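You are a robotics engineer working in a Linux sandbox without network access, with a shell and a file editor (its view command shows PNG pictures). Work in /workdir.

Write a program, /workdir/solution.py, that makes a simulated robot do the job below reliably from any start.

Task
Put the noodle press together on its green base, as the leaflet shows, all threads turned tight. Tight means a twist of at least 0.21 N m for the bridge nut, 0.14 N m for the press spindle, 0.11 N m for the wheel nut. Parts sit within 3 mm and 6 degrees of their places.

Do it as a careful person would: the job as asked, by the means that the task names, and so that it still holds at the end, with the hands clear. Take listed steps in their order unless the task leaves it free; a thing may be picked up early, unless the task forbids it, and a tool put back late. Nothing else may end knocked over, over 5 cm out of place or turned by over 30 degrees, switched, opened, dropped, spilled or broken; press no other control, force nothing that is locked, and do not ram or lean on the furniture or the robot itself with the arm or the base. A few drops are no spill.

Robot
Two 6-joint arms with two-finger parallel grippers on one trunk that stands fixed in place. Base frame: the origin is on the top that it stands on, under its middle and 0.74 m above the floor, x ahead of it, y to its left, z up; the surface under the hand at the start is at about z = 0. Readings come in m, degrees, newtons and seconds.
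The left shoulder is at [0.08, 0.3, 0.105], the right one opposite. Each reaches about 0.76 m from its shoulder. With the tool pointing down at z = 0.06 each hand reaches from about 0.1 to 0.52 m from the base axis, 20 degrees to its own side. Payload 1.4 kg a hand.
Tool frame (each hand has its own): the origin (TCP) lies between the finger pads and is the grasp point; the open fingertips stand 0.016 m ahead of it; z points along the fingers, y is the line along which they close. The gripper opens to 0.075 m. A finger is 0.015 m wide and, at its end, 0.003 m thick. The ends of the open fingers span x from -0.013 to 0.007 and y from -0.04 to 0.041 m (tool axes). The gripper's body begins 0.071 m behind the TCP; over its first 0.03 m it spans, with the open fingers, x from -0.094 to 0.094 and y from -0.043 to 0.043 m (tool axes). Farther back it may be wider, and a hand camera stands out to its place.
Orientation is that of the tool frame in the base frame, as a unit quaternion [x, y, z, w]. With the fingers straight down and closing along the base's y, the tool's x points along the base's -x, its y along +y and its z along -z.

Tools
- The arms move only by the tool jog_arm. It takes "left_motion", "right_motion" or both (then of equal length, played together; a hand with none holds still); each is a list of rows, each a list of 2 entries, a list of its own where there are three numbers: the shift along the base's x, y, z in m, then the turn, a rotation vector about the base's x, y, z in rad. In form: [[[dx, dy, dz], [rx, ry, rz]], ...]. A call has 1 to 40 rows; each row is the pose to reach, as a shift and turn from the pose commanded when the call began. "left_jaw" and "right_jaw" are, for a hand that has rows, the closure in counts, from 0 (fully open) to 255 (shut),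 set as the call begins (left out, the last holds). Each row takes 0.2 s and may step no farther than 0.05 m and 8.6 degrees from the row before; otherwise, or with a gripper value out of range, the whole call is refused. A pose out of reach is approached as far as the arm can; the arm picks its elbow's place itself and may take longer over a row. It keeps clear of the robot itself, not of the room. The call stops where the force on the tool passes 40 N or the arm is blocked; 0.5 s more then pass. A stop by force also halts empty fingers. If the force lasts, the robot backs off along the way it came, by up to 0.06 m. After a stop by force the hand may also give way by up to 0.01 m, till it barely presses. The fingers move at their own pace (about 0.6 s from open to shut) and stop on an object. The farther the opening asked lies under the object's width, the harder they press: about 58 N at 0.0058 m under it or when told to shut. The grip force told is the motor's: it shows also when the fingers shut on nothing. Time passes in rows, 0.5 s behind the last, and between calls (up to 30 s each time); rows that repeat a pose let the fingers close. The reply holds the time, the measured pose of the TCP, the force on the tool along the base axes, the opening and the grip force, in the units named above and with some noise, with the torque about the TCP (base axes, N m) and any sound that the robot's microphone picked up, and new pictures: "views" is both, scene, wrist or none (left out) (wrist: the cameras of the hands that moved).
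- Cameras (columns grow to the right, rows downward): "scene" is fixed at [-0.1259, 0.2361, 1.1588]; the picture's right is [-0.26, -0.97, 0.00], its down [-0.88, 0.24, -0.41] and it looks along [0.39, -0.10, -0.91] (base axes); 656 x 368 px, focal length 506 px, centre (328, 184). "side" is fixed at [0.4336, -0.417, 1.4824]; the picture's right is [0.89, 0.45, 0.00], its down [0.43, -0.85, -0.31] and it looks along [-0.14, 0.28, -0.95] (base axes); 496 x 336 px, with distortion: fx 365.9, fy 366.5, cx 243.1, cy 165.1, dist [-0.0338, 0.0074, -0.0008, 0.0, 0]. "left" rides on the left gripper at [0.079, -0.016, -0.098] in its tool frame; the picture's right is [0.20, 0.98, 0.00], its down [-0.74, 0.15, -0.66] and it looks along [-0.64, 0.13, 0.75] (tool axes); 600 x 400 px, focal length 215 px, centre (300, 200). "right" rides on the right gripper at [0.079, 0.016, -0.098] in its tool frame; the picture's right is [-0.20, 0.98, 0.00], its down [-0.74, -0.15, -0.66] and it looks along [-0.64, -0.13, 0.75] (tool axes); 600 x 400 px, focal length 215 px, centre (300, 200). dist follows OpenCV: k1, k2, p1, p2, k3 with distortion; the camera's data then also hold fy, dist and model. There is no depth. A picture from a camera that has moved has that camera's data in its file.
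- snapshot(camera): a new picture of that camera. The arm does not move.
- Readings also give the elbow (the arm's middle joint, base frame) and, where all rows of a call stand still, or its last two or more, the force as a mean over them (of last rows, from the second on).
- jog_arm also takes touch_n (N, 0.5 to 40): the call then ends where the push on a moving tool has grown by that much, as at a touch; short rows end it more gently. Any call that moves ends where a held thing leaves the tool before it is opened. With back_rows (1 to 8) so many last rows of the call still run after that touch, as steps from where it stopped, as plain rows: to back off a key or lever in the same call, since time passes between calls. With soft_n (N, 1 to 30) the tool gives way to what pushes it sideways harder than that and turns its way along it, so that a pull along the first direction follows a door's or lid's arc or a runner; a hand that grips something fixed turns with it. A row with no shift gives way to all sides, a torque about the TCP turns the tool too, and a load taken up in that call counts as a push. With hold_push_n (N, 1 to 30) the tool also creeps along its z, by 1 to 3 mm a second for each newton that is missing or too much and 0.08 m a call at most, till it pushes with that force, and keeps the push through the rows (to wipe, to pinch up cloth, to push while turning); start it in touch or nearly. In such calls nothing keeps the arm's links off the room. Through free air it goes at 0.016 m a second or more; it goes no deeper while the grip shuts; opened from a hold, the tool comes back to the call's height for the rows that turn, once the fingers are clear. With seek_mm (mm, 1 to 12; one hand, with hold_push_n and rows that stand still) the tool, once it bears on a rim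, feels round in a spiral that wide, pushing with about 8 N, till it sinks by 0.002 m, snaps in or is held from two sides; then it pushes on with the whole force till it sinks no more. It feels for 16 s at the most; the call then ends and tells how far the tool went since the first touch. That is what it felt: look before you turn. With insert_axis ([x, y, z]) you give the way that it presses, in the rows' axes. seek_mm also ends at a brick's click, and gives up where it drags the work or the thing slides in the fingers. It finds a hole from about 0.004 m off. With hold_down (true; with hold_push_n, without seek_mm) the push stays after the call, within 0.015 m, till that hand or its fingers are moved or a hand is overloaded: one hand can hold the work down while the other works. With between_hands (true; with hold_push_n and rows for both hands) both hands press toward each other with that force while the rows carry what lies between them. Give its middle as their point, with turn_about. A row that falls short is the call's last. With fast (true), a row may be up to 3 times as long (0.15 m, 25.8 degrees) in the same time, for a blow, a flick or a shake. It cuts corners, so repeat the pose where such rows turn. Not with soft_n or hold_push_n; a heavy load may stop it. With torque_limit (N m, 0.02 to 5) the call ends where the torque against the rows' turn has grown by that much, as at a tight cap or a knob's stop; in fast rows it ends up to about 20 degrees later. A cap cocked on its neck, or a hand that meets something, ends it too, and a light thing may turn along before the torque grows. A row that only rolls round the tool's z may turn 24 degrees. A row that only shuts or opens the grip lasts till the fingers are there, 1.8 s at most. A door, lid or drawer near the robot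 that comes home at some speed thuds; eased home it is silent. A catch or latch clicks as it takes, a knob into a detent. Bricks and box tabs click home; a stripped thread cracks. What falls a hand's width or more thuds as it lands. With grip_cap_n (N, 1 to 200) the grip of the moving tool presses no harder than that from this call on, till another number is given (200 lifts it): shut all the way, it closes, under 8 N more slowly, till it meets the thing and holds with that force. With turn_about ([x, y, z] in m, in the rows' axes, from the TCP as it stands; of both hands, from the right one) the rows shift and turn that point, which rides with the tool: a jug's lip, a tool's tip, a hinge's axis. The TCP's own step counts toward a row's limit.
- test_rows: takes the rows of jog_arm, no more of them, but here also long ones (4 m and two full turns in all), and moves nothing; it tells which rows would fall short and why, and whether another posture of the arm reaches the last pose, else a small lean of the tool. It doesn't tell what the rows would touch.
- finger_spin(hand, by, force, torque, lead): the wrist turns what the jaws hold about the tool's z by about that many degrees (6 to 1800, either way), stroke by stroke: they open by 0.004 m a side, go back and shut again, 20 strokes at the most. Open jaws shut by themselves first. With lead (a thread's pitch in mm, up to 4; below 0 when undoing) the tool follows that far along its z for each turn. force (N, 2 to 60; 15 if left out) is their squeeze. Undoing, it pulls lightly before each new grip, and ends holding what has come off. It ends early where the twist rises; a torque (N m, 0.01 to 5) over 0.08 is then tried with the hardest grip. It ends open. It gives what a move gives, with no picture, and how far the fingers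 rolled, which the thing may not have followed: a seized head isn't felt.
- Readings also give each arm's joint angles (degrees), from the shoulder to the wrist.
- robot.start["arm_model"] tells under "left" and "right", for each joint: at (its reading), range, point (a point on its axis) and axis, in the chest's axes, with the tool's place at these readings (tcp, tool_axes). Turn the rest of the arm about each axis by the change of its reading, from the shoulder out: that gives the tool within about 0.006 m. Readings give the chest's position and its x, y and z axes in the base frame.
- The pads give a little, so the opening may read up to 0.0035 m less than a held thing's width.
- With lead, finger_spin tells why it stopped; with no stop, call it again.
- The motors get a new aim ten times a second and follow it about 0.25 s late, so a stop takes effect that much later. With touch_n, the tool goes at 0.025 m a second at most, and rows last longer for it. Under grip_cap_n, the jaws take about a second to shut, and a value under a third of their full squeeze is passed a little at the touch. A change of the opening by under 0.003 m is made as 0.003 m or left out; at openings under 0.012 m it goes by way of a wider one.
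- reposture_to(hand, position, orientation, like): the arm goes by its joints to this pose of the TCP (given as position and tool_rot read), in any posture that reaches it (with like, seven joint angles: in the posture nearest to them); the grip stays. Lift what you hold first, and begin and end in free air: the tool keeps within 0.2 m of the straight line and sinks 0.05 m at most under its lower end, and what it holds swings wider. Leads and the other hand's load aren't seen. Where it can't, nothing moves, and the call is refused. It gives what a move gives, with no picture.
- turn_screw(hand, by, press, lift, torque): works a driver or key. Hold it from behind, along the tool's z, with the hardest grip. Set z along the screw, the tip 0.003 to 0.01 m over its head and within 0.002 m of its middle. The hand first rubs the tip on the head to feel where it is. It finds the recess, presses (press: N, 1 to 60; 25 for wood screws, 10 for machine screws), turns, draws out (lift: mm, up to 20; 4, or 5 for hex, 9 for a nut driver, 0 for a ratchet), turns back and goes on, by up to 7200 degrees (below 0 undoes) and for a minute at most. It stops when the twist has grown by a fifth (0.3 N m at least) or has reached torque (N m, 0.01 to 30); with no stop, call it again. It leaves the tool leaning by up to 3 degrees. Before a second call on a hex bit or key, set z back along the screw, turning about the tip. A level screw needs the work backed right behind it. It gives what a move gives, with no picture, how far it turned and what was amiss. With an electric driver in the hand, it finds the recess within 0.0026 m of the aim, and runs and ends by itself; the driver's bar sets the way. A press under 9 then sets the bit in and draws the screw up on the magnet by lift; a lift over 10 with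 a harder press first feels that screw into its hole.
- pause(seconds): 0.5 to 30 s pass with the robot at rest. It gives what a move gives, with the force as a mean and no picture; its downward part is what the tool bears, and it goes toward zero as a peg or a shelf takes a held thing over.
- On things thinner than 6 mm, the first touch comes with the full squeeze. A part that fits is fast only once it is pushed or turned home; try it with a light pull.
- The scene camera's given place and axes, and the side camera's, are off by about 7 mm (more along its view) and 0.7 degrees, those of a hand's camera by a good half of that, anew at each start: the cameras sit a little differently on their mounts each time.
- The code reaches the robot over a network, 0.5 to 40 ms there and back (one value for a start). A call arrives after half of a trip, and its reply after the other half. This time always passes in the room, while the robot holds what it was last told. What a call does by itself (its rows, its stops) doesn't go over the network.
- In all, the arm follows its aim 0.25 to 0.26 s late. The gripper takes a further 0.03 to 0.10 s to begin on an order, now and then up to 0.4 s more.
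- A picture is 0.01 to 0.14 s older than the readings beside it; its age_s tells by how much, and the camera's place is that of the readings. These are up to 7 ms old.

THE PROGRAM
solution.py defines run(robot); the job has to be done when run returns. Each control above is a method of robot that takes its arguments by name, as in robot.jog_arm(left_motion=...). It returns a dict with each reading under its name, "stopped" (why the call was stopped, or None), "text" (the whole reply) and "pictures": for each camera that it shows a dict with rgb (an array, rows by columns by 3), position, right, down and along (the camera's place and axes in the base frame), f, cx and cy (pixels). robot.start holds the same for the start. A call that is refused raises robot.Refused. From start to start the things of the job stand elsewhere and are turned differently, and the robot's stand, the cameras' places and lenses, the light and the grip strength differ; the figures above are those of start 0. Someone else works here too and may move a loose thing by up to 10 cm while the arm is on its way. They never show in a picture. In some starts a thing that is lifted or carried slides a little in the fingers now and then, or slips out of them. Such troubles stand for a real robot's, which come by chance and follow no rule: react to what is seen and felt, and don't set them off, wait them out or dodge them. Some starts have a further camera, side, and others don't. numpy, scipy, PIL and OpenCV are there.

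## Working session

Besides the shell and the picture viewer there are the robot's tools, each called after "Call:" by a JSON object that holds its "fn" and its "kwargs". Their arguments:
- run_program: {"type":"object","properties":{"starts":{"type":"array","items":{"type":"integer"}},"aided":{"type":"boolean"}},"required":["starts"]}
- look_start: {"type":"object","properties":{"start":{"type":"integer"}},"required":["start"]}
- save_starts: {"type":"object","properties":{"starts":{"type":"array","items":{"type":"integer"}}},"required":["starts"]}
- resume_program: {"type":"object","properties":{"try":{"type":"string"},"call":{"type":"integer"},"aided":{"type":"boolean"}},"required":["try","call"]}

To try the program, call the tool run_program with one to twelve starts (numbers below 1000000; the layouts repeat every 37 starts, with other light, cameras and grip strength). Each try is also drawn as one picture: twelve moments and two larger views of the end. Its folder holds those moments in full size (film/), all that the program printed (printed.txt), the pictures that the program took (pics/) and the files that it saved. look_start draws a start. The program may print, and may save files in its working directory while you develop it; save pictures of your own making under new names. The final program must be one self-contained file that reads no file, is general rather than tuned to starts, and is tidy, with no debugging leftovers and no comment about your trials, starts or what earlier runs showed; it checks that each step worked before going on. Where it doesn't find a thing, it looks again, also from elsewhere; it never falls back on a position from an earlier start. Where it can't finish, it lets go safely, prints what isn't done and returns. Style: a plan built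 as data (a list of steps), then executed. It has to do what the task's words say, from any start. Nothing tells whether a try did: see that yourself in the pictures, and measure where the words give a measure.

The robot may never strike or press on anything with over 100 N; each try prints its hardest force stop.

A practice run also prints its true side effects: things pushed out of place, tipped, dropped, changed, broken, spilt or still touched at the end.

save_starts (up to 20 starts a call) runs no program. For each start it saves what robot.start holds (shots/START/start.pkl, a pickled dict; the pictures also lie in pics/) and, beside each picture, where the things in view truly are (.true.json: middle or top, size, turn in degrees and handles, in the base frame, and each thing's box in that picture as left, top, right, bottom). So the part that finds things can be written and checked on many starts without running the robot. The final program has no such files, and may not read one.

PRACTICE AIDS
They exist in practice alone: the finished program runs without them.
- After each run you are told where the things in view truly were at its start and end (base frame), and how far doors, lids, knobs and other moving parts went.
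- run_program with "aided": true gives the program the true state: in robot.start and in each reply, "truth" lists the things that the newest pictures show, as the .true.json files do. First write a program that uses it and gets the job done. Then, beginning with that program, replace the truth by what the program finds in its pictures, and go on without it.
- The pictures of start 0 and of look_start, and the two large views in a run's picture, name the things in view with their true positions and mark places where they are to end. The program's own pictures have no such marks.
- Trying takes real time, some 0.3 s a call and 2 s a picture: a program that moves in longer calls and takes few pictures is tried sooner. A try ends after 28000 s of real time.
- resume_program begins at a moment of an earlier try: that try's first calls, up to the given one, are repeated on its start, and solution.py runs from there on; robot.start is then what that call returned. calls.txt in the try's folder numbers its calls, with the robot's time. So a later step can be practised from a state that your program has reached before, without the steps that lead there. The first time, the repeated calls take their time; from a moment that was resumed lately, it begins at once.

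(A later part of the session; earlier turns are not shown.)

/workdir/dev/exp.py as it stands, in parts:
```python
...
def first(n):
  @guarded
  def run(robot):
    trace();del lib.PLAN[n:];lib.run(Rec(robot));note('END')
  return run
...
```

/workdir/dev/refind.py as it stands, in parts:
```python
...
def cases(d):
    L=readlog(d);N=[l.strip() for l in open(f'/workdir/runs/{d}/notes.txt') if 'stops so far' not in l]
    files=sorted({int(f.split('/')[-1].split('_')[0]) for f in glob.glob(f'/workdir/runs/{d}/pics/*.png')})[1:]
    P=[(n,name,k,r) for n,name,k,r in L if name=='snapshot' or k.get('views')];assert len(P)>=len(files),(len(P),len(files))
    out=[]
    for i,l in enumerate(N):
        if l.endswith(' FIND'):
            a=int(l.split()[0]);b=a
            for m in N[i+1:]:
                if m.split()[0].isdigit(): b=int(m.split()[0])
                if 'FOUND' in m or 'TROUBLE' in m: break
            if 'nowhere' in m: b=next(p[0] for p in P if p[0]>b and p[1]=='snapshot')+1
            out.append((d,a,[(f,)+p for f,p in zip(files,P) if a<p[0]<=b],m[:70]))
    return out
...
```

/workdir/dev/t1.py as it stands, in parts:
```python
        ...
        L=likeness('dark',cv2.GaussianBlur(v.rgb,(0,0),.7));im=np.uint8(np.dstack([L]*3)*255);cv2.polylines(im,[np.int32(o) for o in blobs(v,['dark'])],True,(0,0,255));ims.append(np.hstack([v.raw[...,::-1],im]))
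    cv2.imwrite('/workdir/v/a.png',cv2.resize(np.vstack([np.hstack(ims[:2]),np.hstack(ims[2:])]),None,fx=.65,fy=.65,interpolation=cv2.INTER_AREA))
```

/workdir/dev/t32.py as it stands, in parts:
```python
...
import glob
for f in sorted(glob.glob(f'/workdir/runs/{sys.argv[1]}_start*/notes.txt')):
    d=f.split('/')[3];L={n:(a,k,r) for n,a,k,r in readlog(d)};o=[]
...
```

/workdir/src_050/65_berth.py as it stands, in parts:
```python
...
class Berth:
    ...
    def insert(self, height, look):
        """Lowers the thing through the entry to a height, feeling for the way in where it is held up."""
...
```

Call:
{"fn": "run_program", "kwargs": {"starts": [129,130,131,132,133,134,135,136,137,138]}}

```text
start 129: the program ran to its end; ended at 1436 s after 678 calls; force stops 0; side effects: none; picture: runs/050_start129/film.png
truly, at the start (base frame, m): drip pan middle [0.181, 0.214, 0.009], turned -9.0 degrees; noodle sieve middle [0.194, 0.362, 0.013], turned 116.0 degrees; barrel yoke middle [0.366, 0.21, 0.008], turned -76.0 degrees; noodle die middle [0.391, -0.245, 0.007], turned 79.0 degrees; dough barrel middle [0.328, -0.565, 0.03], turned 139.0 degrees; wooden plunger middle [0.228, -0.508, 0.04], turned 104.0 degrees; thrust pad middle [0.288, -0.203, 0.009], turned 148.0 degrees; press bridge middle [0.506, 0.173, 0.012], turned -86.0 degrees; short pillar middle [0.53, 0.035, 0.028], turned 154.0 degrees; tall pillar middle [0.52, -0.122, 0.05], turned -78.0 degrees; short pillar middle [0.418, -0.311, 0.028], turned 129.0 degrees; tall pillar middle [0.531, -0.203, 0.05], turned -55.0 degrees; hand wheel middle [0.572, 0.392, 0.006], turned -109.0 degrees; bridge nut middle [0.247, 0.047, 0.01], turned -53.0 degrees; bridge nut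 middle [0.577, -0.435, 0.01], turned 174.0 degrees; press spindle middle [0.324, -0.358, 0.013], turned 139.0 degrees
truly, at the end (base frame, m): drip pan middle [0.348, 0.228, 0.025], turned 19.0 degrees; noodle sieve middle [0.194, 0.362, 0.013], turned 116.0 degrees; barrel yoke middle [0.367, 0.21, 0.008], turned -76.0 degrees; noodle die middle [0.391, -0.245, 0.007], turned 79.0 degrees; dough barrel middle [0.328, -0.565, 0.03], turned 139.0 degrees; wooden plunger middle [0.228, -0.508, 0.04], turned 104.0 degrees; thrust pad middle [0.288, -0.203, 0.009], turned 148.0 degrees; press bridge middle [0.506, 0.173, 0.012], turned -86.0 degrees; short pillar middle [0.53, 0.035, 0.028], turned 154.0 degrees; tall pillar middle [0.52, -0.122, 0.05], turned -78.0 degrees; short pillar middle [0.418, -0.311, 0.028], turned 129.0 degrees; tall pillar middle [0.531, -0.203, 0.05], turned -55.0 degrees; hand wheel middle [0.572, 0.392, 0.006], turned -109.0 degrees; bridge nut middle [0.247, 0.047, 0.01], turned -53.0 degrees; bridge nut middle [0.577, -0.435, 0.01], turned 174.0 degrees; press spindle middle [0.324, -0.358, 0.013], turned 139.0 degrees
drip pan: it slipped out of the fingers
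drip pan: it is nowhere to be seen
drip pan: it is nowhere to be seen
drip pan: it is nowhere to be seen
drip pan: it is nowhere to be seen
drip pan: it is nowhere to be seen
drip pan: it is nowhere to be seen
drip pan: it is nowhere to be seen
drip pan: it is nowhere to be seen
drip pan: it is nowhere to be seen
drip pan: it is nowhere to be seen
drip pan: it is nowhere to be seen
drip pan: it is nowhere to be seen
drip pan: it is nowhere to be seen
drip pan: it is nowhere to be seen
drip pan: it is nowhere to be seen
Stopped: the drip pan could not be fitted.  Not done: drip pan, noodle sieve, short pillar, short pillar, barrel yoke, noodle die, dough barrel, wooden plunger, thrust pad, tall pillar, tall pillar, press bridge, bridge nut, bridge nut, press spindle, hand wheel, wheel nut.

start 130: the program ran to its end; ended at 2329 s after 987 calls; force stops 0; side effects: none; picture: runs/050_start130/film.png
truly, at the start (base frame, m): drip pan middle [0.146, 0.082, 0.009], turned -125.0 degrees; noodle sieve middle [0.196, 0.272, 0.013], turned 176.0 degrees; barrel yoke middle [0.441, 0.072, 0.008], turned -153.0 degrees; noodle die middle [0.168, -0.588, 0.007], turned -128.0 degrees; dough barrel middle [0.175, -0.112, 0.03], turned 54.0 degrees; wooden plunger middle [0.376, -0.357, 0.04], turned 100.0 degrees; thrust pad middle [0.238, -0.325, 0.009], turned 161.0 degrees; press bridge middle [0.624, 0.204, 0.012], turned -100.0 degrees; short pillar middle [0.495, -0.157, 0.028], turned 86.0 degrees; tall pillar middle [0.469, -0.233, 0.05], turned -67.0 degrees; short pillar middle [0.281, -0.477, 0.028], turned -104.0 degrees; tall pillar middle [0.362, -0.301, 0.05], turned -101.0 degrees; hand wheel middle [0.42, 0.275, 0.006], turned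 -30.0 degrees; bridge nut middle [0.498, -0.343, 0.01], turned 69.0 degrees; bridge nut middle [0.296, -0.354, 0.01], turned -55.0 degrees; press spindle middle [0.546, -0.617, 0.013], turned -21.0 degrees
truly, at the end (base frame, m): drip pan middle [0.359, -0.15, 0.027], turned -163.0 degrees; noodle sieve middle [0.36, -0.15, 0.034], turned 52.0 degrees; barrel yoke middle [0.361, -0.151, 0.081], turned -90.0 degrees; noodle die middle [0.361, -0.15, 0.09], turned -48.0 degrees; dough barrel middle [0.362, -0.15, 0.116], turned 36.0 degrees; wooden plunger middle [0.362, -0.15, 0.126], turned 178.0 degrees; press bridge middle [0.359, -0.15, 0.195], turned -90.0 degrees; short pillar middle [0.36, -0.068, 0.045], turned 115.0 degrees; tall pillar middle [0.36, -0.067, 0.133], turned -98.0 degrees; short pillar middle [0.36, -0.232, 0.045], turned -43.0 degrees; tall pillar middle [0.359, -0.232, 0.133], turned -100.0 degrees; hand wheel middle [0.359, -0.15, 0.231], turned -47.0 degrees; bridge nut middle [0.36, -0.232, 0.207], turned 125.0 degrees; bridge nut middle [0.36, -0.068, 0.207], turned 28.0 degrees; press spindle middle [0.359, -0.15, 0.212], turned -58.0 degrees; wheel nut middle [0.359, -0.15, 0.245], turned 99.0 degrees
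wooden plunger: it doesn't go in

start 131: the program ran to its end; ended at 2203 s after 942 calls; force stops 0; side effects: none; picture: runs/050_start131/film.png
truly, at the start (base frame, m): drip pan middle [0.227, 0.283, 0.009], turned -33.0 degrees; noodle sieve middle [0.235, 0.509, 0.013], turned -18.0 degrees; barrel yoke middle [0.391, 0.289, 0.008], turned -88.0 degrees; noodle die middle [0.177, -0.013, 0.007], turned -87.0 degrees; dough barrel middle [0.28, -0.109, 0.03], turned -98.0 degrees; wooden plunger middle [0.365, -0.151, 0.04], turned 77.0 degrees; thrust pad middle [0.134, -0.201, 0.009], turned -148.0 degrees; press bridge middle [0.497, 0.268, 0.012], turned 71.0 degrees; short pillar middle [0.508, 0.077, 0.028], turned -72.0 degrees; tall pillar middle [0.435, -0.108, 0.05], turned -96.0 degrees; short pillar middle [0.241, -0.039, 0.028], turned 175.0 degrees; tall pillar middle [0.525, -0.143, 0.05], turned -93.0 degrees; hand wheel middle [0.474, 0.531, 0.006], turned -165.0 degrees; bridge nut middle [0.277, -0.276, 0.01], turned -25.0 degrees; bridge nut middle [0.269, -0.217, 0.01], turned -125.0 degrees; press spindle middle [0.344, -0.453, 0.013], turned -173.0 degrees
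truly, at the end (base frame, m): drip pan middle [0.36, 0.049, 0.027], turned -24.0 degrees; noodle sieve middle [0.361, 0.049, 0.034], turned -105.0 degrees; barrel yoke middle [0.36, 0.05, 0.081], turned -90.0 degrees; noodle die middle [0.36, 0.05, 0.09], turned -36.0 degrees; dough barrel middle [0.36, 0.05, 0.116], turned -58.0 degrees; wooden plunger middle [0.36, 0.049, 0.126], turned 90.0 degrees; thrust pad middle [0.36, 0.05, 0.167], turned -56.0 degrees; press bridge middle [0.36, 0.051, 0.195], turned 90.0 degrees; short pillar middle [0.36, 0.133, 0.045], turned -102.0 degrees; tall pillar middle [0.36, 0.132, 0.133], turned -115.0 degrees; short pillar middle [0.36, -0.032, 0.045], turned 154.0 degrees; tall pillar middle [0.359, -0.032, 0.133], turned -72.0 degrees; hand wheel middle [0.36, 0.051, 0.231], turned -174.0 degrees; bridge nut middle [0.36, -0.032, 0.207], turned 25.0 degrees; bridge nut middle [0.36, 0.132, 0.207], turned -41.0 degrees; press spindle middle [0.36, 0.051, 0.212], turned -61.0 degrees
thrust pad: the fingers didn't get it

start 132: the program ran to its end; ended at 2262 s after 930 calls; force stops 0; side effects: none; picture: runs/050_start132/film.png
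truly, at the start (base frame, m): drip pan middle [0.218, 0.329, 0.009], turned 176.0 degrees; noodle sieve middle [0.237, 0.499, 0.013], turned -123.0 degrees; barrel yoke middle [0.432, 0.511, 0.008], turned 73.0 degrees; noodle die middle [0.199, 0.065, 0.007], turned 146.0 degrees; dough barrel middle [0.343, -0.213, 0.03], turned 134.0 degrees; wooden plunger middle [0.353, -0.298, 0.04], turned 74.0 degrees; thrust pad middle [0.288, 0.005, 0.009], turned -138.0 degrees; press bridge middle [0.433, 0.332, 0.012], turned -161.0 degrees; short pillar middle [0.167, 0.142, 0.028], turned 109.0 degrees; tall pillar middle [0.535, 0.051, 0.05], turned -107.0 degrees; short pillar middle [0.234, 0.178, 0.028], turned 115.0 degrees; tall pillar middle [0.552, -0.062, 0.05], turned -109.0 degrees; hand wheel middle [0.192, 0.635, 0.006], turned 176.0 degrees; bridge nut middle [0.326, -0.053, 0.01], turned 53.0 degrees; bridge nut middle [0.543, 0.131, 0.01], turned 106.0 degrees; press spindle middle [0.136, -0.177, 0.013], turned 86.0 degrees
truly, at the end (base frame, m): drip pan middle [0.361, 0.15, 0.027], turned 167.0 degrees; noodle sieve middle [0.361, 0.149, 0.034], turned 155.0 degrees; barrel yoke middle [0.361, 0.15, 0.081], turned -90.0 degrees; noodle die middle [0.361, 0.151, 0.09], turned -163.0 degrees; dough barrel middle [0.36, 0.151, 0.116], turned -165.0 degrees; wooden plunger middle [0.36, 0.151, 0.126], turned 100.0 degrees; thrust pad middle [0.36, 0.151, 0.167], turned -106.0 degrees; press bridge middle [0.36, 0.15, 0.195], turned -90.0 degrees; tall pillar middle [0.361, 0.232, 0.133], turned -57.0 degrees; short pillar middle [0.361, 0.232, 0.045], turned 174.0 degrees; tall pillar middle [0.359, 0.069, 0.133], turned -74.0 degrees; hand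 wheel middle [0.36, 0.15, 0.231], turned 92.0 degrees; bridge nut middle [0.36, 0.068, 0.207], turned 104.0 degrees; bridge nut middle [0.36, 0.232, 0.207], turned -171.0 degrees; press spindle middle [0.36, 0.15, 0.212], turned -99.0 degrees; wheel nut middle [0.36, 0.15, 0.245], turned 72.0 degrees
noodle die: it isn't where it was
hand wheel: it isn't where it was
wheel nut: the thread has not caught

start 133: the program ran to its end; ended at 2326 s after 983 calls; force stops 0; side effects: none; picture: runs/050_start133/film.png
truly, at the start (base frame, m): drip pan middle [0.175, 0.231, 0.009], turned -174.0 degrees; noodle sieve middle [0.159, 0.42, 0.013], turned 0.0 degrees; barrel yoke middle [0.38, 0.295, 0.008], turned -89.0 degrees; noodle die middle [0.13, -0.179, 0.007], turned 44.0 degrees; dough barrel middle [0.192, -0.036, 0.03], turned 76.0 degrees; wooden plunger middle [0.22, -0.278, 0.04], turned 144.0 degrees; thrust pad middle [0.477, -0.122, 0.009], turned 122.0 degrees; press bridge middle [0.609, 0.319, 0.012], turned -72.0 degrees; short pillar middle [0.209, 0.117, 0.028], turned -172.0 degrees; tall pillar middle [0.425, -0.108, 0.05], turned -103.0 degrees; short pillar middle [0.248, -0.171, 0.028], turned 149.0 degrees; tall pillar middle [0.468, -0.079, 0.05], turned -81.0 degrees; hand wheel middle [0.477, 0.531, 0.006], turned 46.0 degrees; bridge nut middle [0.329, -0.401, 0.01], turned -149.0 degrees; bridge nut middle [0.469, -0.386, 0.01], turned -105.0 degrees; press spindle middle [0.439, -0.485, 0.013], turned -26.0 degrees
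truly, at the end (base frame, m): drip pan middle [0.359, 0.049, 0.027], turned -124.0 degrees; barrel yoke middle [0.36, 0.051, 0.081], turned -90.0 degrees; noodle die middle [0.361, 0.05, 0.09], turned 172.0 degrees; dough barrel middle [0.36, 0.05, 0.116], turned 84.0 degrees; wooden plunger middle [0.359, 0.05, 0.126], turned -147.0 degrees; thrust pad middle [0.359, 0.051, 0.167], turned 93.0 degrees; press bridge middle [0.36, 0.051, 0.195], turned -90.0 degrees; short pillar middle [0.359, 0.132, 0.045], turned -170.0 degrees; tall pillar middle [0.36, -0.032, 0.133], turned -93.0 degrees; short pillar middle [0.36, -0.032, 0.045], turned 139.0 degrees; tall pillar middle [0.361, 0.132, 0.133], turned -20.0 degrees; hand wheel middle [0.36, 0.051, 0.231], turned -29.0 degrees; bridge nut middle [0.36, -0.032, 0.207], turned -57.0 degrees; bridge nut middle [0.36, 0.132, 0.207], turned -19.0 degrees; press spindle middle [0.36, 0.051, 0.212], turned -40.0 degrees; wheel nut middle [0.36, 0.051, 0.245], turned 103.0 degrees
hand wheel: it isn't where it was

start 134: the program ran to its end; ended at 2179 s after 905 calls; force stops 0; side effects: none; picture: runs/050_start134/film.png
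truly, at the start (base frame, m): drip pan middle [0.232, 0.38, 0.009], turned -93.0 degrees; noodle sieve middle [0.225, 0.54, 0.013], turned 122.0 degrees; barrel yoke middle [0.406, 0.396, 0.008], turned -107.0 degrees; noodle die middle [0.223, 0.15, 0.007], turned 91.0 degrees; dough barrel middle [0.142, -0.118, 0.03], turned -175.0 degrees; wooden plunger middle [0.146, 0.144, 0.04], turned 62.0 degrees; thrust pad middle [0.452, -0.332, 0.009], turned -6.0 degrees; press bridge middle [0.523, 0.526, 0.012], turned -93.0 degrees; short pillar middle [0.537, -0.264, 0.028], turned 159.0 degrees; tall pillar middle [0.515, 0.041, 0.05], turned -92.0 degrees; short pillar middle [0.385, -0.301, 0.028], turned 88.0 degrees; tall pillar middle [0.385, -0.018, 0.05], turned -99.0 degrees; hand wheel middle [0.363, 0.602, 0.006], turned 8.0 degrees; bridge nut middle [0.609, -0.079, 0.01], turned -27.0 degrees; bridge nut middle [0.469, 0.043, 0.01], turned 164.0 degrees; press spindle middle [0.245, -0.338, 0.013], turned -163.0 degrees
truly, at the end (base frame, m): drip pan middle [0.361, 0.149, 0.027], turned 133.0 degrees; noodle sieve middle [0.361, 0.149, 0.034], turned 19.0 degrees; barrel yoke middle [0.36, 0.149, 0.081], turned 90.0 degrees; noodle die middle [0.36, 0.15, 0.09], turned 121.0 degrees; dough barrel middle [0.36, 0.15, 0.116], turned -71.0 degrees; wooden plunger middle [0.36, 0.15, 0.126], turned 71.0 degrees; thrust pad middle [0.359, 0.15, 0.167], turned 45.0 degrees; press bridge middle [0.36, 0.15, 0.195], turned -90.0 degrees; short pillar middle [0.361, 0.232, 0.045], turned -172.0 degrees; tall pillar middle [0.361, 0.232, 0.133], turned -34.0 degrees; short pillar middle [0.36, 0.069, 0.045], turned 138.0 degrees; tall pillar middle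 [0.36, 0.069, 0.133], turned -92.0 degrees; hand wheel middle [0.36, 0.15, 0.231], turned -61.0 degrees; bridge nut middle [0.36, 0.068, 0.207], turned 44.0 degrees; bridge nut middle [0.36, 0.232, 0.207], turned 152.0 degrees; press spindle middle [0.36, 0.15, 0.212], turned -72.0 degrees
hand wheel: it isn't where it was

start 135: the program ran to its end; ended at 2588 s after 1130 calls; force stops 0; side effects: none; picture: runs/050_start135/film.png
truly, at the start (base frame, m): drip pan middle [0.245, 0.213, 0.009], turned 68.0 degrees; noodle sieve middle [0.217, 0.357, 0.013], turned -13.0 degrees; barrel yoke middle [0.391, 0.237, 0.008], turned -80.0 degrees; noodle die middle [0.213, 0.079, 0.007], turned -3.0 degrees; dough barrel middle [0.206, -0.359, 0.03], turned 151.0 degrees; wooden plunger middle [0.232, -0.087, 0.04], turned -13.0 degrees; thrust pad middle [0.379, -0.41, 0.009], turned -87.0 degrees; press bridge middle [0.488, 0.16, 0.012], turned 93.0 degrees; short pillar middle [0.535, -0.158, 0.028], turned -155.0 degrees; tall pillar middle [0.36, -0.239, 0.05], turned -106.0 degrees; short pillar middle [0.183, -0.502, 0.028], turned -178.0 degrees; tall pillar middle [0.351, -0.292, 0.05], turned -102.0 degrees; hand wheel middle [0.608, 0.415, 0.006], turned -124.0 degrees; bridge nut middle [0.267, -0.255, 0.01], turned 77.0 degrees; bridge nut middle [0.44, -0.395, 0.01], turned -150.0 degrees; press spindle middle [0.134, -0.16, 0.013], turned 69.0 degrees
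truly, at the end (base frame, m): drip pan middle [0.361, -0.001, 0.027], turned -15.0 degrees; noodle sieve middle [0.36, -0.001, 0.034], turned -36.0 degrees; barrel yoke middle [0.36, -0.001, 0.081], turned -90.0 degrees; noodle die middle [0.361, -0.001, 0.09], turned 46.0 degrees; dough barrel middle [0.36, -0.001, 0.116], turned -176.0 degrees; wooden plunger middle [0.36, 0.0, 0.126], turned -6.0 degrees; thrust pad middle [0.36, 0.0, 0.167], turned -28.0 degrees; press bridge middle [0.36, 0.0, 0.195], turned 90.0 degrees; short pillar middle [0.361, 0.082, 0.045], turned -91.0 degrees; tall pillar middle [0.36, 0.081, 0.133], turned 151.0 degrees; short pillar middle [0.36, -0.082, 0.045], turned -129.0 degrees; tall pillar middle [0.36, -0.082, 0.133], turned -63.0 degrees; hand wheel middle [0.36, 0.0, 0.231], turned -148.0 degrees; bridge nut middle [0.36, 0.082, 0.207], turned 152.0 degrees; bridge nut middle [0.36, -0.082, 0.207], turned -66.0 degrees; press spindle middle [0.36, 0.0, 0.212], turned -41.0 degrees
short pillar: it slipped out of the fingers
barrel yoke: it doesn't go in
barrel yoke: it can't be set down as it is held
dough barrel: it slipped out of the fingers
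tall pillar: it slipped out of the fingers

start 136: the program ran to its end; ended at 2253 s after 927 calls; force stops 0; side effects: none; picture: runs/050_start136/film.png
truly, at the start (base frame, m): drip pan middle [0.175, -0.045, 0.009], turned 23.0 degrees; noodle sieve middle [0.25, 0.16, 0.013], turned 37.0 degrees; barrel yoke middle [0.194, 0.356, 0.008], turned 94.0 degrees; noodle die middle [0.194, -0.203, 0.007], turned -102.0 degrees; dough barrel middle [0.376, -0.224, 0.03], turned 173.0 degrees; wooden plunger middle [0.162, -0.41, 0.04], turned 99.0 degrees; thrust pad middle [0.454, -0.578, 0.009], turned 82.0 degrees; press bridge middle [0.554, 0.17, 0.012], turned 11.0 degrees; short pillar middle [0.541, -0.407, 0.028], turned 49.0 degrees; tall pillar middle [0.482, -0.152, 0.05], turned -92.0 degrees; short pillar middle [0.311, -0.291, 0.028], turned -149.0 degrees; tall pillar middle [0.446, -0.274, 0.05], turned -79.0 degrees; hand wheel middle [0.467, 0.414, 0.006], turned -39.0 degrees; bridge nut middle [0.326, -0.446, 0.01], turned -26.0 degrees; bridge nut middle [0.334, -0.357, 0.01], turned 150.0 degrees; press spindle middle [0.393, -0.351, 0.013], turned 98.0 degrees
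truly, at the end (base frame, m): drip pan middle [0.361, -0.05, 0.027], turned -5.0 degrees; noodle sieve middle [0.362, -0.05, 0.034], turned 23.0 degrees; barrel yoke middle [0.36, -0.05, 0.081], turned 90.0 degrees; noodle die middle [0.36, -0.049, 0.09], turned -23.0 degrees; dough barrel middle [0.359, -0.049, 0.116], turned 164.0 degrees; wooden plunger middle [0.36, -0.049, 0.126], turned 135.0 degrees; thrust pad middle [0.359, -0.05, 0.167], turned 141.0 degrees; press bridge middle [0.36, -0.051, 0.195], turned -91.0 degrees; short pillar middle [0.36, -0.132, 0.045], turned 67.0 degrees; tall pillar middle [0.36, 0.033, 0.133], turned -76.0 degrees; short pillar middle [0.36, 0.031, 0.045], turned -119.0 degrees; tall pillar middle [0.361, -0.132, 0.133], turned -47.0 degrees; hand wheel middle [0.36, -0.051, 0.231], turned -88.0 degrees; bridge nut middle [0.36, -0.132, 0.207], turned 68.0 degrees; bridge nut middle [0.36, 0.032, 0.207], turned -114.0 degrees; press spindle middle [0.36, -0.051, 0.212], turned -77.0 degrees
hand wheel: it slipped out of the fingers

start 137: the program ran to its end; ended at 2368 s after 930 calls; force stops 0; side effects: none; picture: runs/050_start137/film.png
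truly, at the start (base frame, m): drip pan middle [0.237, 0.451, 0.009], turned -97.0 degrees; noodle sieve middle [0.089, 0.479, 0.013], turned 179.0 degrees; barrel yoke middle [0.445, 0.513, 0.008], turned -118.0 degrees; noodle die middle [0.305, 0.084, 0.007], turned -18.0 degrees; dough barrel middle [0.209, 0.144, 0.03], turned -76.0 degrees; wooden plunger middle [0.272, -0.2, 0.04], turned 3.0 degrees; thrust pad middle [0.392, -0.046, 0.009], turned -25.0 degrees; press bridge middle [0.494, 0.287, 0.012], turned -72.0 degrees; short pillar middle [0.209, 0.335, 0.028], turned 107.0 degrees; tall pillar middle [0.463, 0.15, 0.05], turned -89.0 degrees; short pillar middle [0.252, -0.112, 0.028], turned -51.0 degrees; tall pillar middle [0.434, 0.069, 0.05], turned -81.0 degrees; hand wheel middle [0.33, 0.689, 0.006], turned 89.0 degrees; bridge nut middle [0.374, -0.11, 0.01], turned 102.0 degrees; bridge nut middle [0.129, 0.048, 0.01], turned -123.0 degrees; press spindle middle [0.509, 0.114, 0.013], turned -88.0 degrees
truly, at the end (base frame, m): drip pan middle [0.36, 0.25, 0.027], turned -165.0 degrees; noodle sieve middle [0.36, 0.249, 0.034], turned 80.0 degrees; barrel yoke middle [0.36, 0.249, 0.081], turned 90.0 degrees; noodle die middle [0.361, 0.25, 0.09], turned 23.0 degrees; dough barrel middle [0.361, 0.25, 0.116], turned -56.0 degrees; wooden plunger middle [0.361, 0.25, 0.126], turned 49.0 degrees; thrust pad middle [0.36, 0.25, 0.167], turned -3.0 degrees; press bridge middle [0.359, 0.25, 0.195], turned -90.0 degrees; short pillar middle [0.361, 0.332, 0.045], turned 27.0 degrees; tall pillar middle [0.361, 0.332, 0.133], turned 11.0 degrees; short pillar middle [0.36, 0.168, 0.045], turned -11.0 degrees; tall pillar middle [0.359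, 0.167, 0.133], turned -91.0 degrees; hand wheel middle [0.359, 0.25, 0.231], turned 80.0 degrees; bridge nut middle [0.36, 0.168, 0.207], turned 164.0 degrees; bridge nut middle [0.36, 0.332, 0.207], turned -70.0 degrees; press spindle middle [0.359, 0.25, 0.212], turned -110.0 degrees
bridge nut: the thread has not caught
bridge nut: the thread has not caught

start 138: the program ran to its end; ended at 2369 s after 966 calls; force stops 0; side effects: none; picture: runs/050_start138/film.png
truly, at the start (base frame, m): drip pan middle [0.317, 0.37, 0.009], turned 139.0 degrees; noodle sieve middle [0.469, 0.537, 0.013], turned -122.0 degrees; barrel yoke middle [0.646, 0.322, 0.008], turned -136.0 degrees; noodle die middle [0.475, -0.023, 0.007], turned 67.0 degrees; dough barrel middle [0.419, -0.252, 0.03], turned 36.0 degrees; wooden plunger middle [0.102, 0.027, 0.04], turned 49.0 degrees; thrust pad middle [0.326, -0.011, 0.009], turned 3.0 degrees; press bridge middle [0.677, 0.183, 0.012], turned -138.0 degrees; short pillar middle [0.382, 0.276, 0.028], turned -125.0 degrees; tall pillar middle [0.236, 0.003, 0.05], turned -135.0 degrees; short pillar middle [0.027, -0.093, 0.028], turned -135.0 degrees; tall pillar middle [0.375, -0.121, 0.05], turned -122.0 degrees; hand wheel middle [0.808, 0.445, 0.006], turned -168.0 degrees; bridge nut middle [0.183, -0.083, 0.01], turned 134.0 degrees; bridge nut middle [0.338, -0.242, 0.01], turned 142.0 degrees; press spindle middle [0.52, 0.035, 0.013], turned 83.0 degrees
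truly, at the end (base frame, m): drip pan middle [0.431, 0.133, 0.027], turned 163.0 degrees; noodle sieve middle [0.431, 0.133, 0.034], turned -115.0 degrees; barrel yoke middle [0.432, 0.134, 0.081], turned -135.0 degrees; noodle die middle [0.431, 0.134, 0.09], turned 53.0 degrees; dough barrel middle [0.431, 0.134, 0.116], turned 22.0 degrees; wooden plunger middle [0.432, 0.134, 0.126], turned 97.0 degrees; thrust pad middle [0.432, 0.135, 0.167], turned 39.0 degrees; press bridge middle [0.431, 0.135, 0.195], turned -135.0 degrees; short pillar middle [0.49, 0.192, 0.045], turned -141.0 degrees; tall pillar middle [0.49, 0.192, 0.133], turned -90.0 degrees; short pillar middle [0.374, 0.076, 0.045], turned -2.0 degrees; tall pillar middle [0.374, 0.076, 0.133], turned -108.0 degrees; hand wheel middle [0.431, 0.135, 0.231], turned -180.0 degrees; bridge nut middle [0.489, 0.192, 0.207], turned -127.0 degrees; bridge nut middle [0.373, 0.076, 0.207], turned -151.0 degrees; press spindle middle [0.431, 0.135, 0.212], turned 52.0 degrees
dough barrel: it slipped out of the fingers
hand wheel: it isn't where it was
```

```bash
cd /workdir; ls runs/050_start131 runs/050_start131/film; ls runs/050_start131/pics 2>/dev/null | tail -6; ls runs/050_start129/pics 2>/dev/null | wc -l; du -sh runs; tail -5 runs/050_start131/calls.txt | cut -c1-200
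```

```text
runs/050_start131:
calls.txt
film
film.png
pics
printed.txt
solution.py

runs/050_start131/film:
00_0s.png
01_52s.png
02_115s.png
03_185s.png
04_308s.png
05_481s.png
06_783s.png
07_968s.png
08_1199s.png
09_1476s.png
10_1821s.png
11_2203s.png
942_right.json
942_right.png
949_left.json
949_left.png
949_right.json
949_right.png
522
6.0G	runs
938 2192.2 s jog_arm
939 2192.9 s jog_arm
940 2194.8 s jog_arm
941 2198.3 s jog_arm
942 2202.7 s jog_arm
```

```bash
cd /workdir; cat > dev/ends.py <<'E'
# ends.py NNN : the last wrist pictures of each try, cropped round the red wheel
import sys,glob,cv2,numpy as np
ims=[]
for d in sorted(glob.glob(f'/workdir/runs/{sys.argv[1]}_start*')):
    if len(sys.argv)>2 and d.split('start')[1] not in sys.argv[2:]: continue
    F=sorted(glob.glob(d+'/pics/*.png'),key=lambda f:int(f.split('/')[-1].split('_')[0]))[-2:];best=None
    for f in F:
        im=cv2.imread(f);b,g,r=[im[...,i].astype(int) for i in range(3)];m=np.uint8((r>1.9*g)&(r>1.9*b)&(r>50))
        n,lab,st,c=cv2.connectedComponentsWithStats(cv2.dilate(m,np.ones((9,9))))
        if n>1:
            i=1+st[1:,4].argmax();cx,cy=c[i]
            if best is None or st[i,4]<best[0]: best=st[i,4],im,cx,cy
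    if best is None: continue
    _,im,cx,cy=best;x=int(np.clip(cx-120,0,360));y=int(np.clip(cy-60,0,160))
    o=cv2.resize(im[y:y+240,x:x+240],(320,320),interpolation=cv2.INTER_CUBIC);cv2.putText(o,d.split('start')[1],(4,18),0,.7,(0,255,255),2);ims.append(o)
while len(ims)%4: ims.append(0*ims[0])
cv2.imwrite('/workdir/v/a.png',np.vstack([np.hstack(ims[i:i+4]) for i in range(0,len(ims),4)]))
E
python dev/ends.py 050 130 131 132 133 134 135 136 137 138; ls runs/050_start129/pics | grep png | sort -n | sed -n 14,32p | tr '\n' ' '
```

```text
035_left.png 040_left.png 043_left.png 047_scene.png 048_side.png 054_left.png 056_left.png 061_left.png 065_left.png 070_right.png 075_right.png 077_right.png 080_right.png 082_right.png 087_right.png 090_right.png 095_left.png 097_left.png 099_left.png 
```

View /workdir/v/a.png

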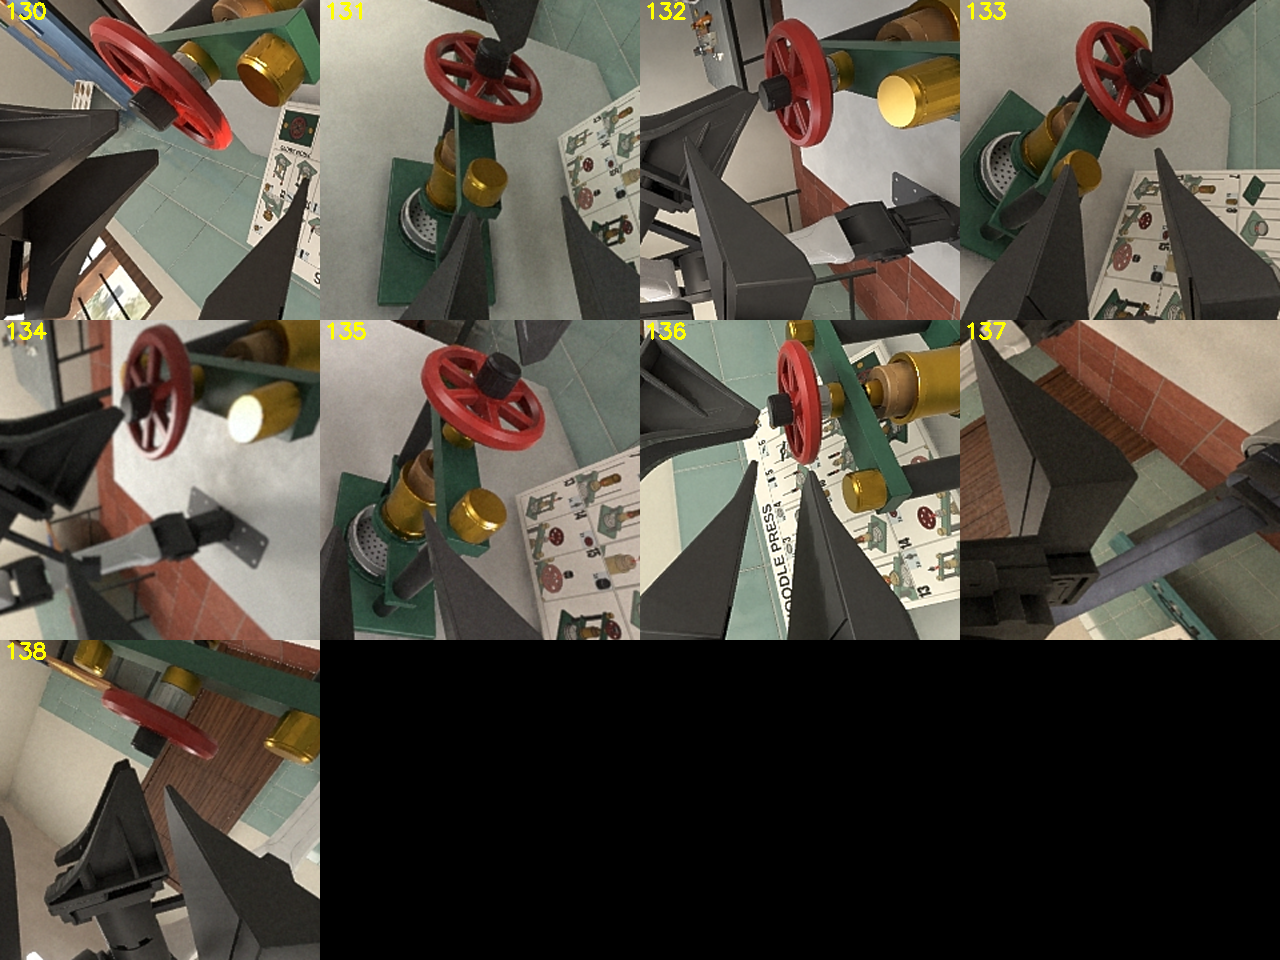

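```bash
cd /workdir; python - <<'E'
import cv2,glob,numpy as np
k=lambda f:int(f.split('/')[-1].split('_')[0])
F=sorted(glob.glob('runs/050_start137/pics/*.png'),key=k)[-2:]+['runs/050_start129/pics/%s.png'%n for n in ('054_left','056_left','061_left','065_left')]
ims=[]
for f in F:
    im=cv2.imread(f);cv2.putText(im,f[14:],(4,18),0,.6,(0,255,255),2);ims.append(im)
cv2.imwrite('v/a.png',np.vstack([np.hstack(ims[i:i+2]) for i in range(0,6,2)]))
E
sed -n 40,70p runs/050_start129/calls.txt | cut -c1-160 | tr '\n' ';'
```

```text
40 100.6 s jog_arm;41 101.3 s jog_arm;42 103.0 s jog_arm;43 103.7 s jog_arm;44 105.2 s jog_arm;45 106.1 s jog_arm;46 107.8 s jog_arm;47 108.5 s jog_arm;48 111.5 s jog_arm;49 115.5 s jog_arm;50 116.2 s jog_arm;51 119.5 s jog_arm;52 124.4 s jog_arm;53 125.9 s jog_arm;54 126.6 s jog_arm;55 127.9 s jog_arm;56 132.3 s jog_arm;57 134.1 s jog_arm;58 134.9 s jog_arm;59 137.2 s jog_arm;60 137.9 s jog_arm;61 140.7 s jog_arm;62 141.4 s jog_arm;63 143.5 s jog_arm;64 144.2 s jog_arm;65 148.6 s jog_arm;66 149.9 s jog_arm;67 153.0 s jog_arm;68 153.7 s jog_arm;69 157.1 s jog_arm;70 157.8 s jog_arm;
```

View /workdir/v/a.png

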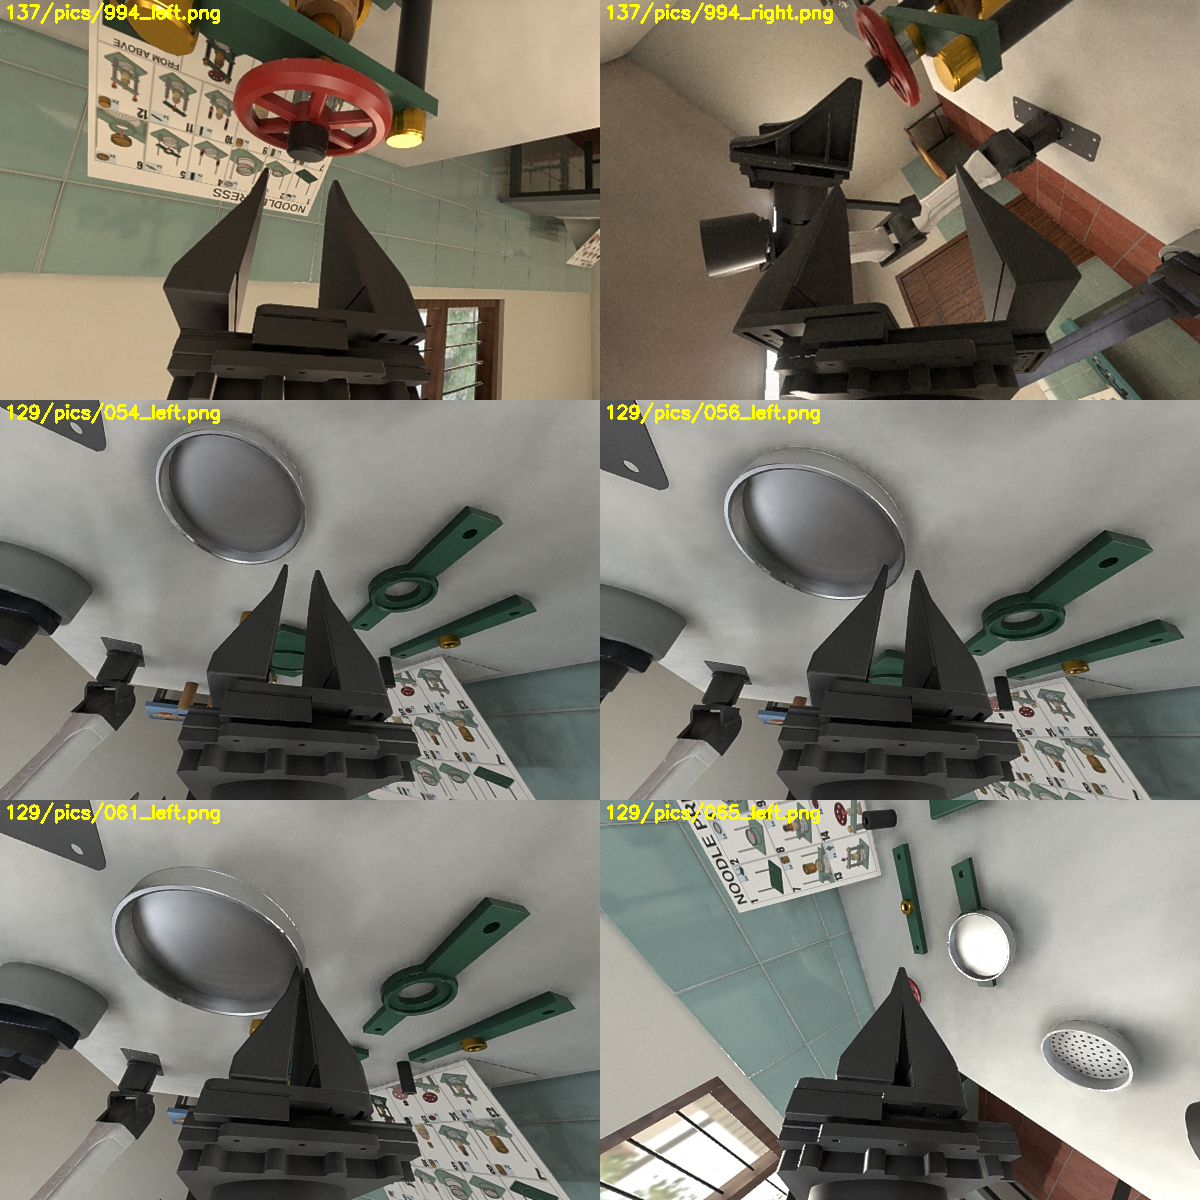

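```bash
cd /workdir; cp solution.py /workdir/dev/good050.py; rm -f runs/047_start*/look*.pkl runs/047_start*/state*.pkl runs/048_start*/*.pkl; cat > solution.py <<'E'
import sys; sys.path.insert(0,'/workdir/dev')
from exp import *
lib.ATTEMPTS=2
run = first(1)
E
du -sh runs
```

```text
3.5G	runs
```

Call:
{"fn": "run_program", "kwargs": {"starts": [129], "aided": true}}

```text
start 129: the program ran to its end; ended at 153 s after 72 calls; force stops 0; side effects: none; picture: runs/051_start129/film.png
truly, at the start (base frame, m): drip pan middle [0.181, 0.214, 0.009], turned -9.0 degrees; noodle sieve middle [0.194, 0.362, 0.013], turned 116.0 degrees; barrel yoke middle [0.366, 0.21, 0.008], turned -76.0 degrees; noodle die middle [0.391, -0.245, 0.007], turned 79.0 degrees; dough barrel middle [0.328, -0.565, 0.03], turned 139.0 degrees; wooden plunger middle [0.228, -0.508, 0.04], turned 104.0 degrees; thrust pad middle [0.288, -0.203, 0.009], turned 148.0 degrees; press bridge middle [0.506, 0.173, 0.012], turned -86.0 degrees; short pillar middle [0.53, 0.035, 0.028], turned 154.0 degrees; tall pillar middle [0.52, -0.122, 0.05], turned -78.0 degrees; short pillar middle [0.418, -0.311, 0.028], turned 129.0 degrees; tall pillar middle [0.531, -0.203, 0.05], turned -55.0 degrees; hand wheel middle [0.572, 0.392, 0.006], turned -109.0 degrees; bridge nut middle [0.247, 0.047, 0.01], turned -53.0 degrees; bridge nut middle [0.577, -0.435, 0.01], turned 174.0 degrees; press spindle middle [0.324, -0.358, 0.013], turned 139.0 degrees
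truly, at the end (base frame, m): drip pan middle [0.36, -0.051, 0.027], turned 23.0 degrees; noodle sieve middle [0.194, 0.362, 0.013], turned 116.0 degrees; barrel yoke middle [0.366, 0.21, 0.008], turned -76.0 degrees; noodle die middle [0.391, -0.245, 0.007], turned 79.0 degrees; dough barrel middle [0.328, -0.565, 0.03], turned 139.0 degrees; wooden plunger middle [0.228, -0.508, 0.04], turned 104.0 degrees; thrust pad middle [0.288, -0.203, 0.009], turned 148.0 degrees; press bridge middle [0.506, 0.173, 0.012], turned -86.0 degrees; short pillar middle [0.53, 0.035, 0.028], turned 154.0 degrees; tall pillar middle [0.52, -0.122, 0.05], turned -78.0 degrees; short pillar middle [0.418, -0.311, 0.028], turned 129.0 degrees; tall pillar middle [0.531, -0.203, 0.05], turned -55.0 degrees; hand wheel middle [0.572, 0.392, 0.006], turned -109.0 degrees; bridge nut middle [0.247, 0.047, 0.01], turned -53.0 degrees; bridge nut middle [0.577, -0.435, 0.01], turned 174.0 degrees; press spindle middle [0.324, -0.358, 0.013], turned 139.0 degrees
```

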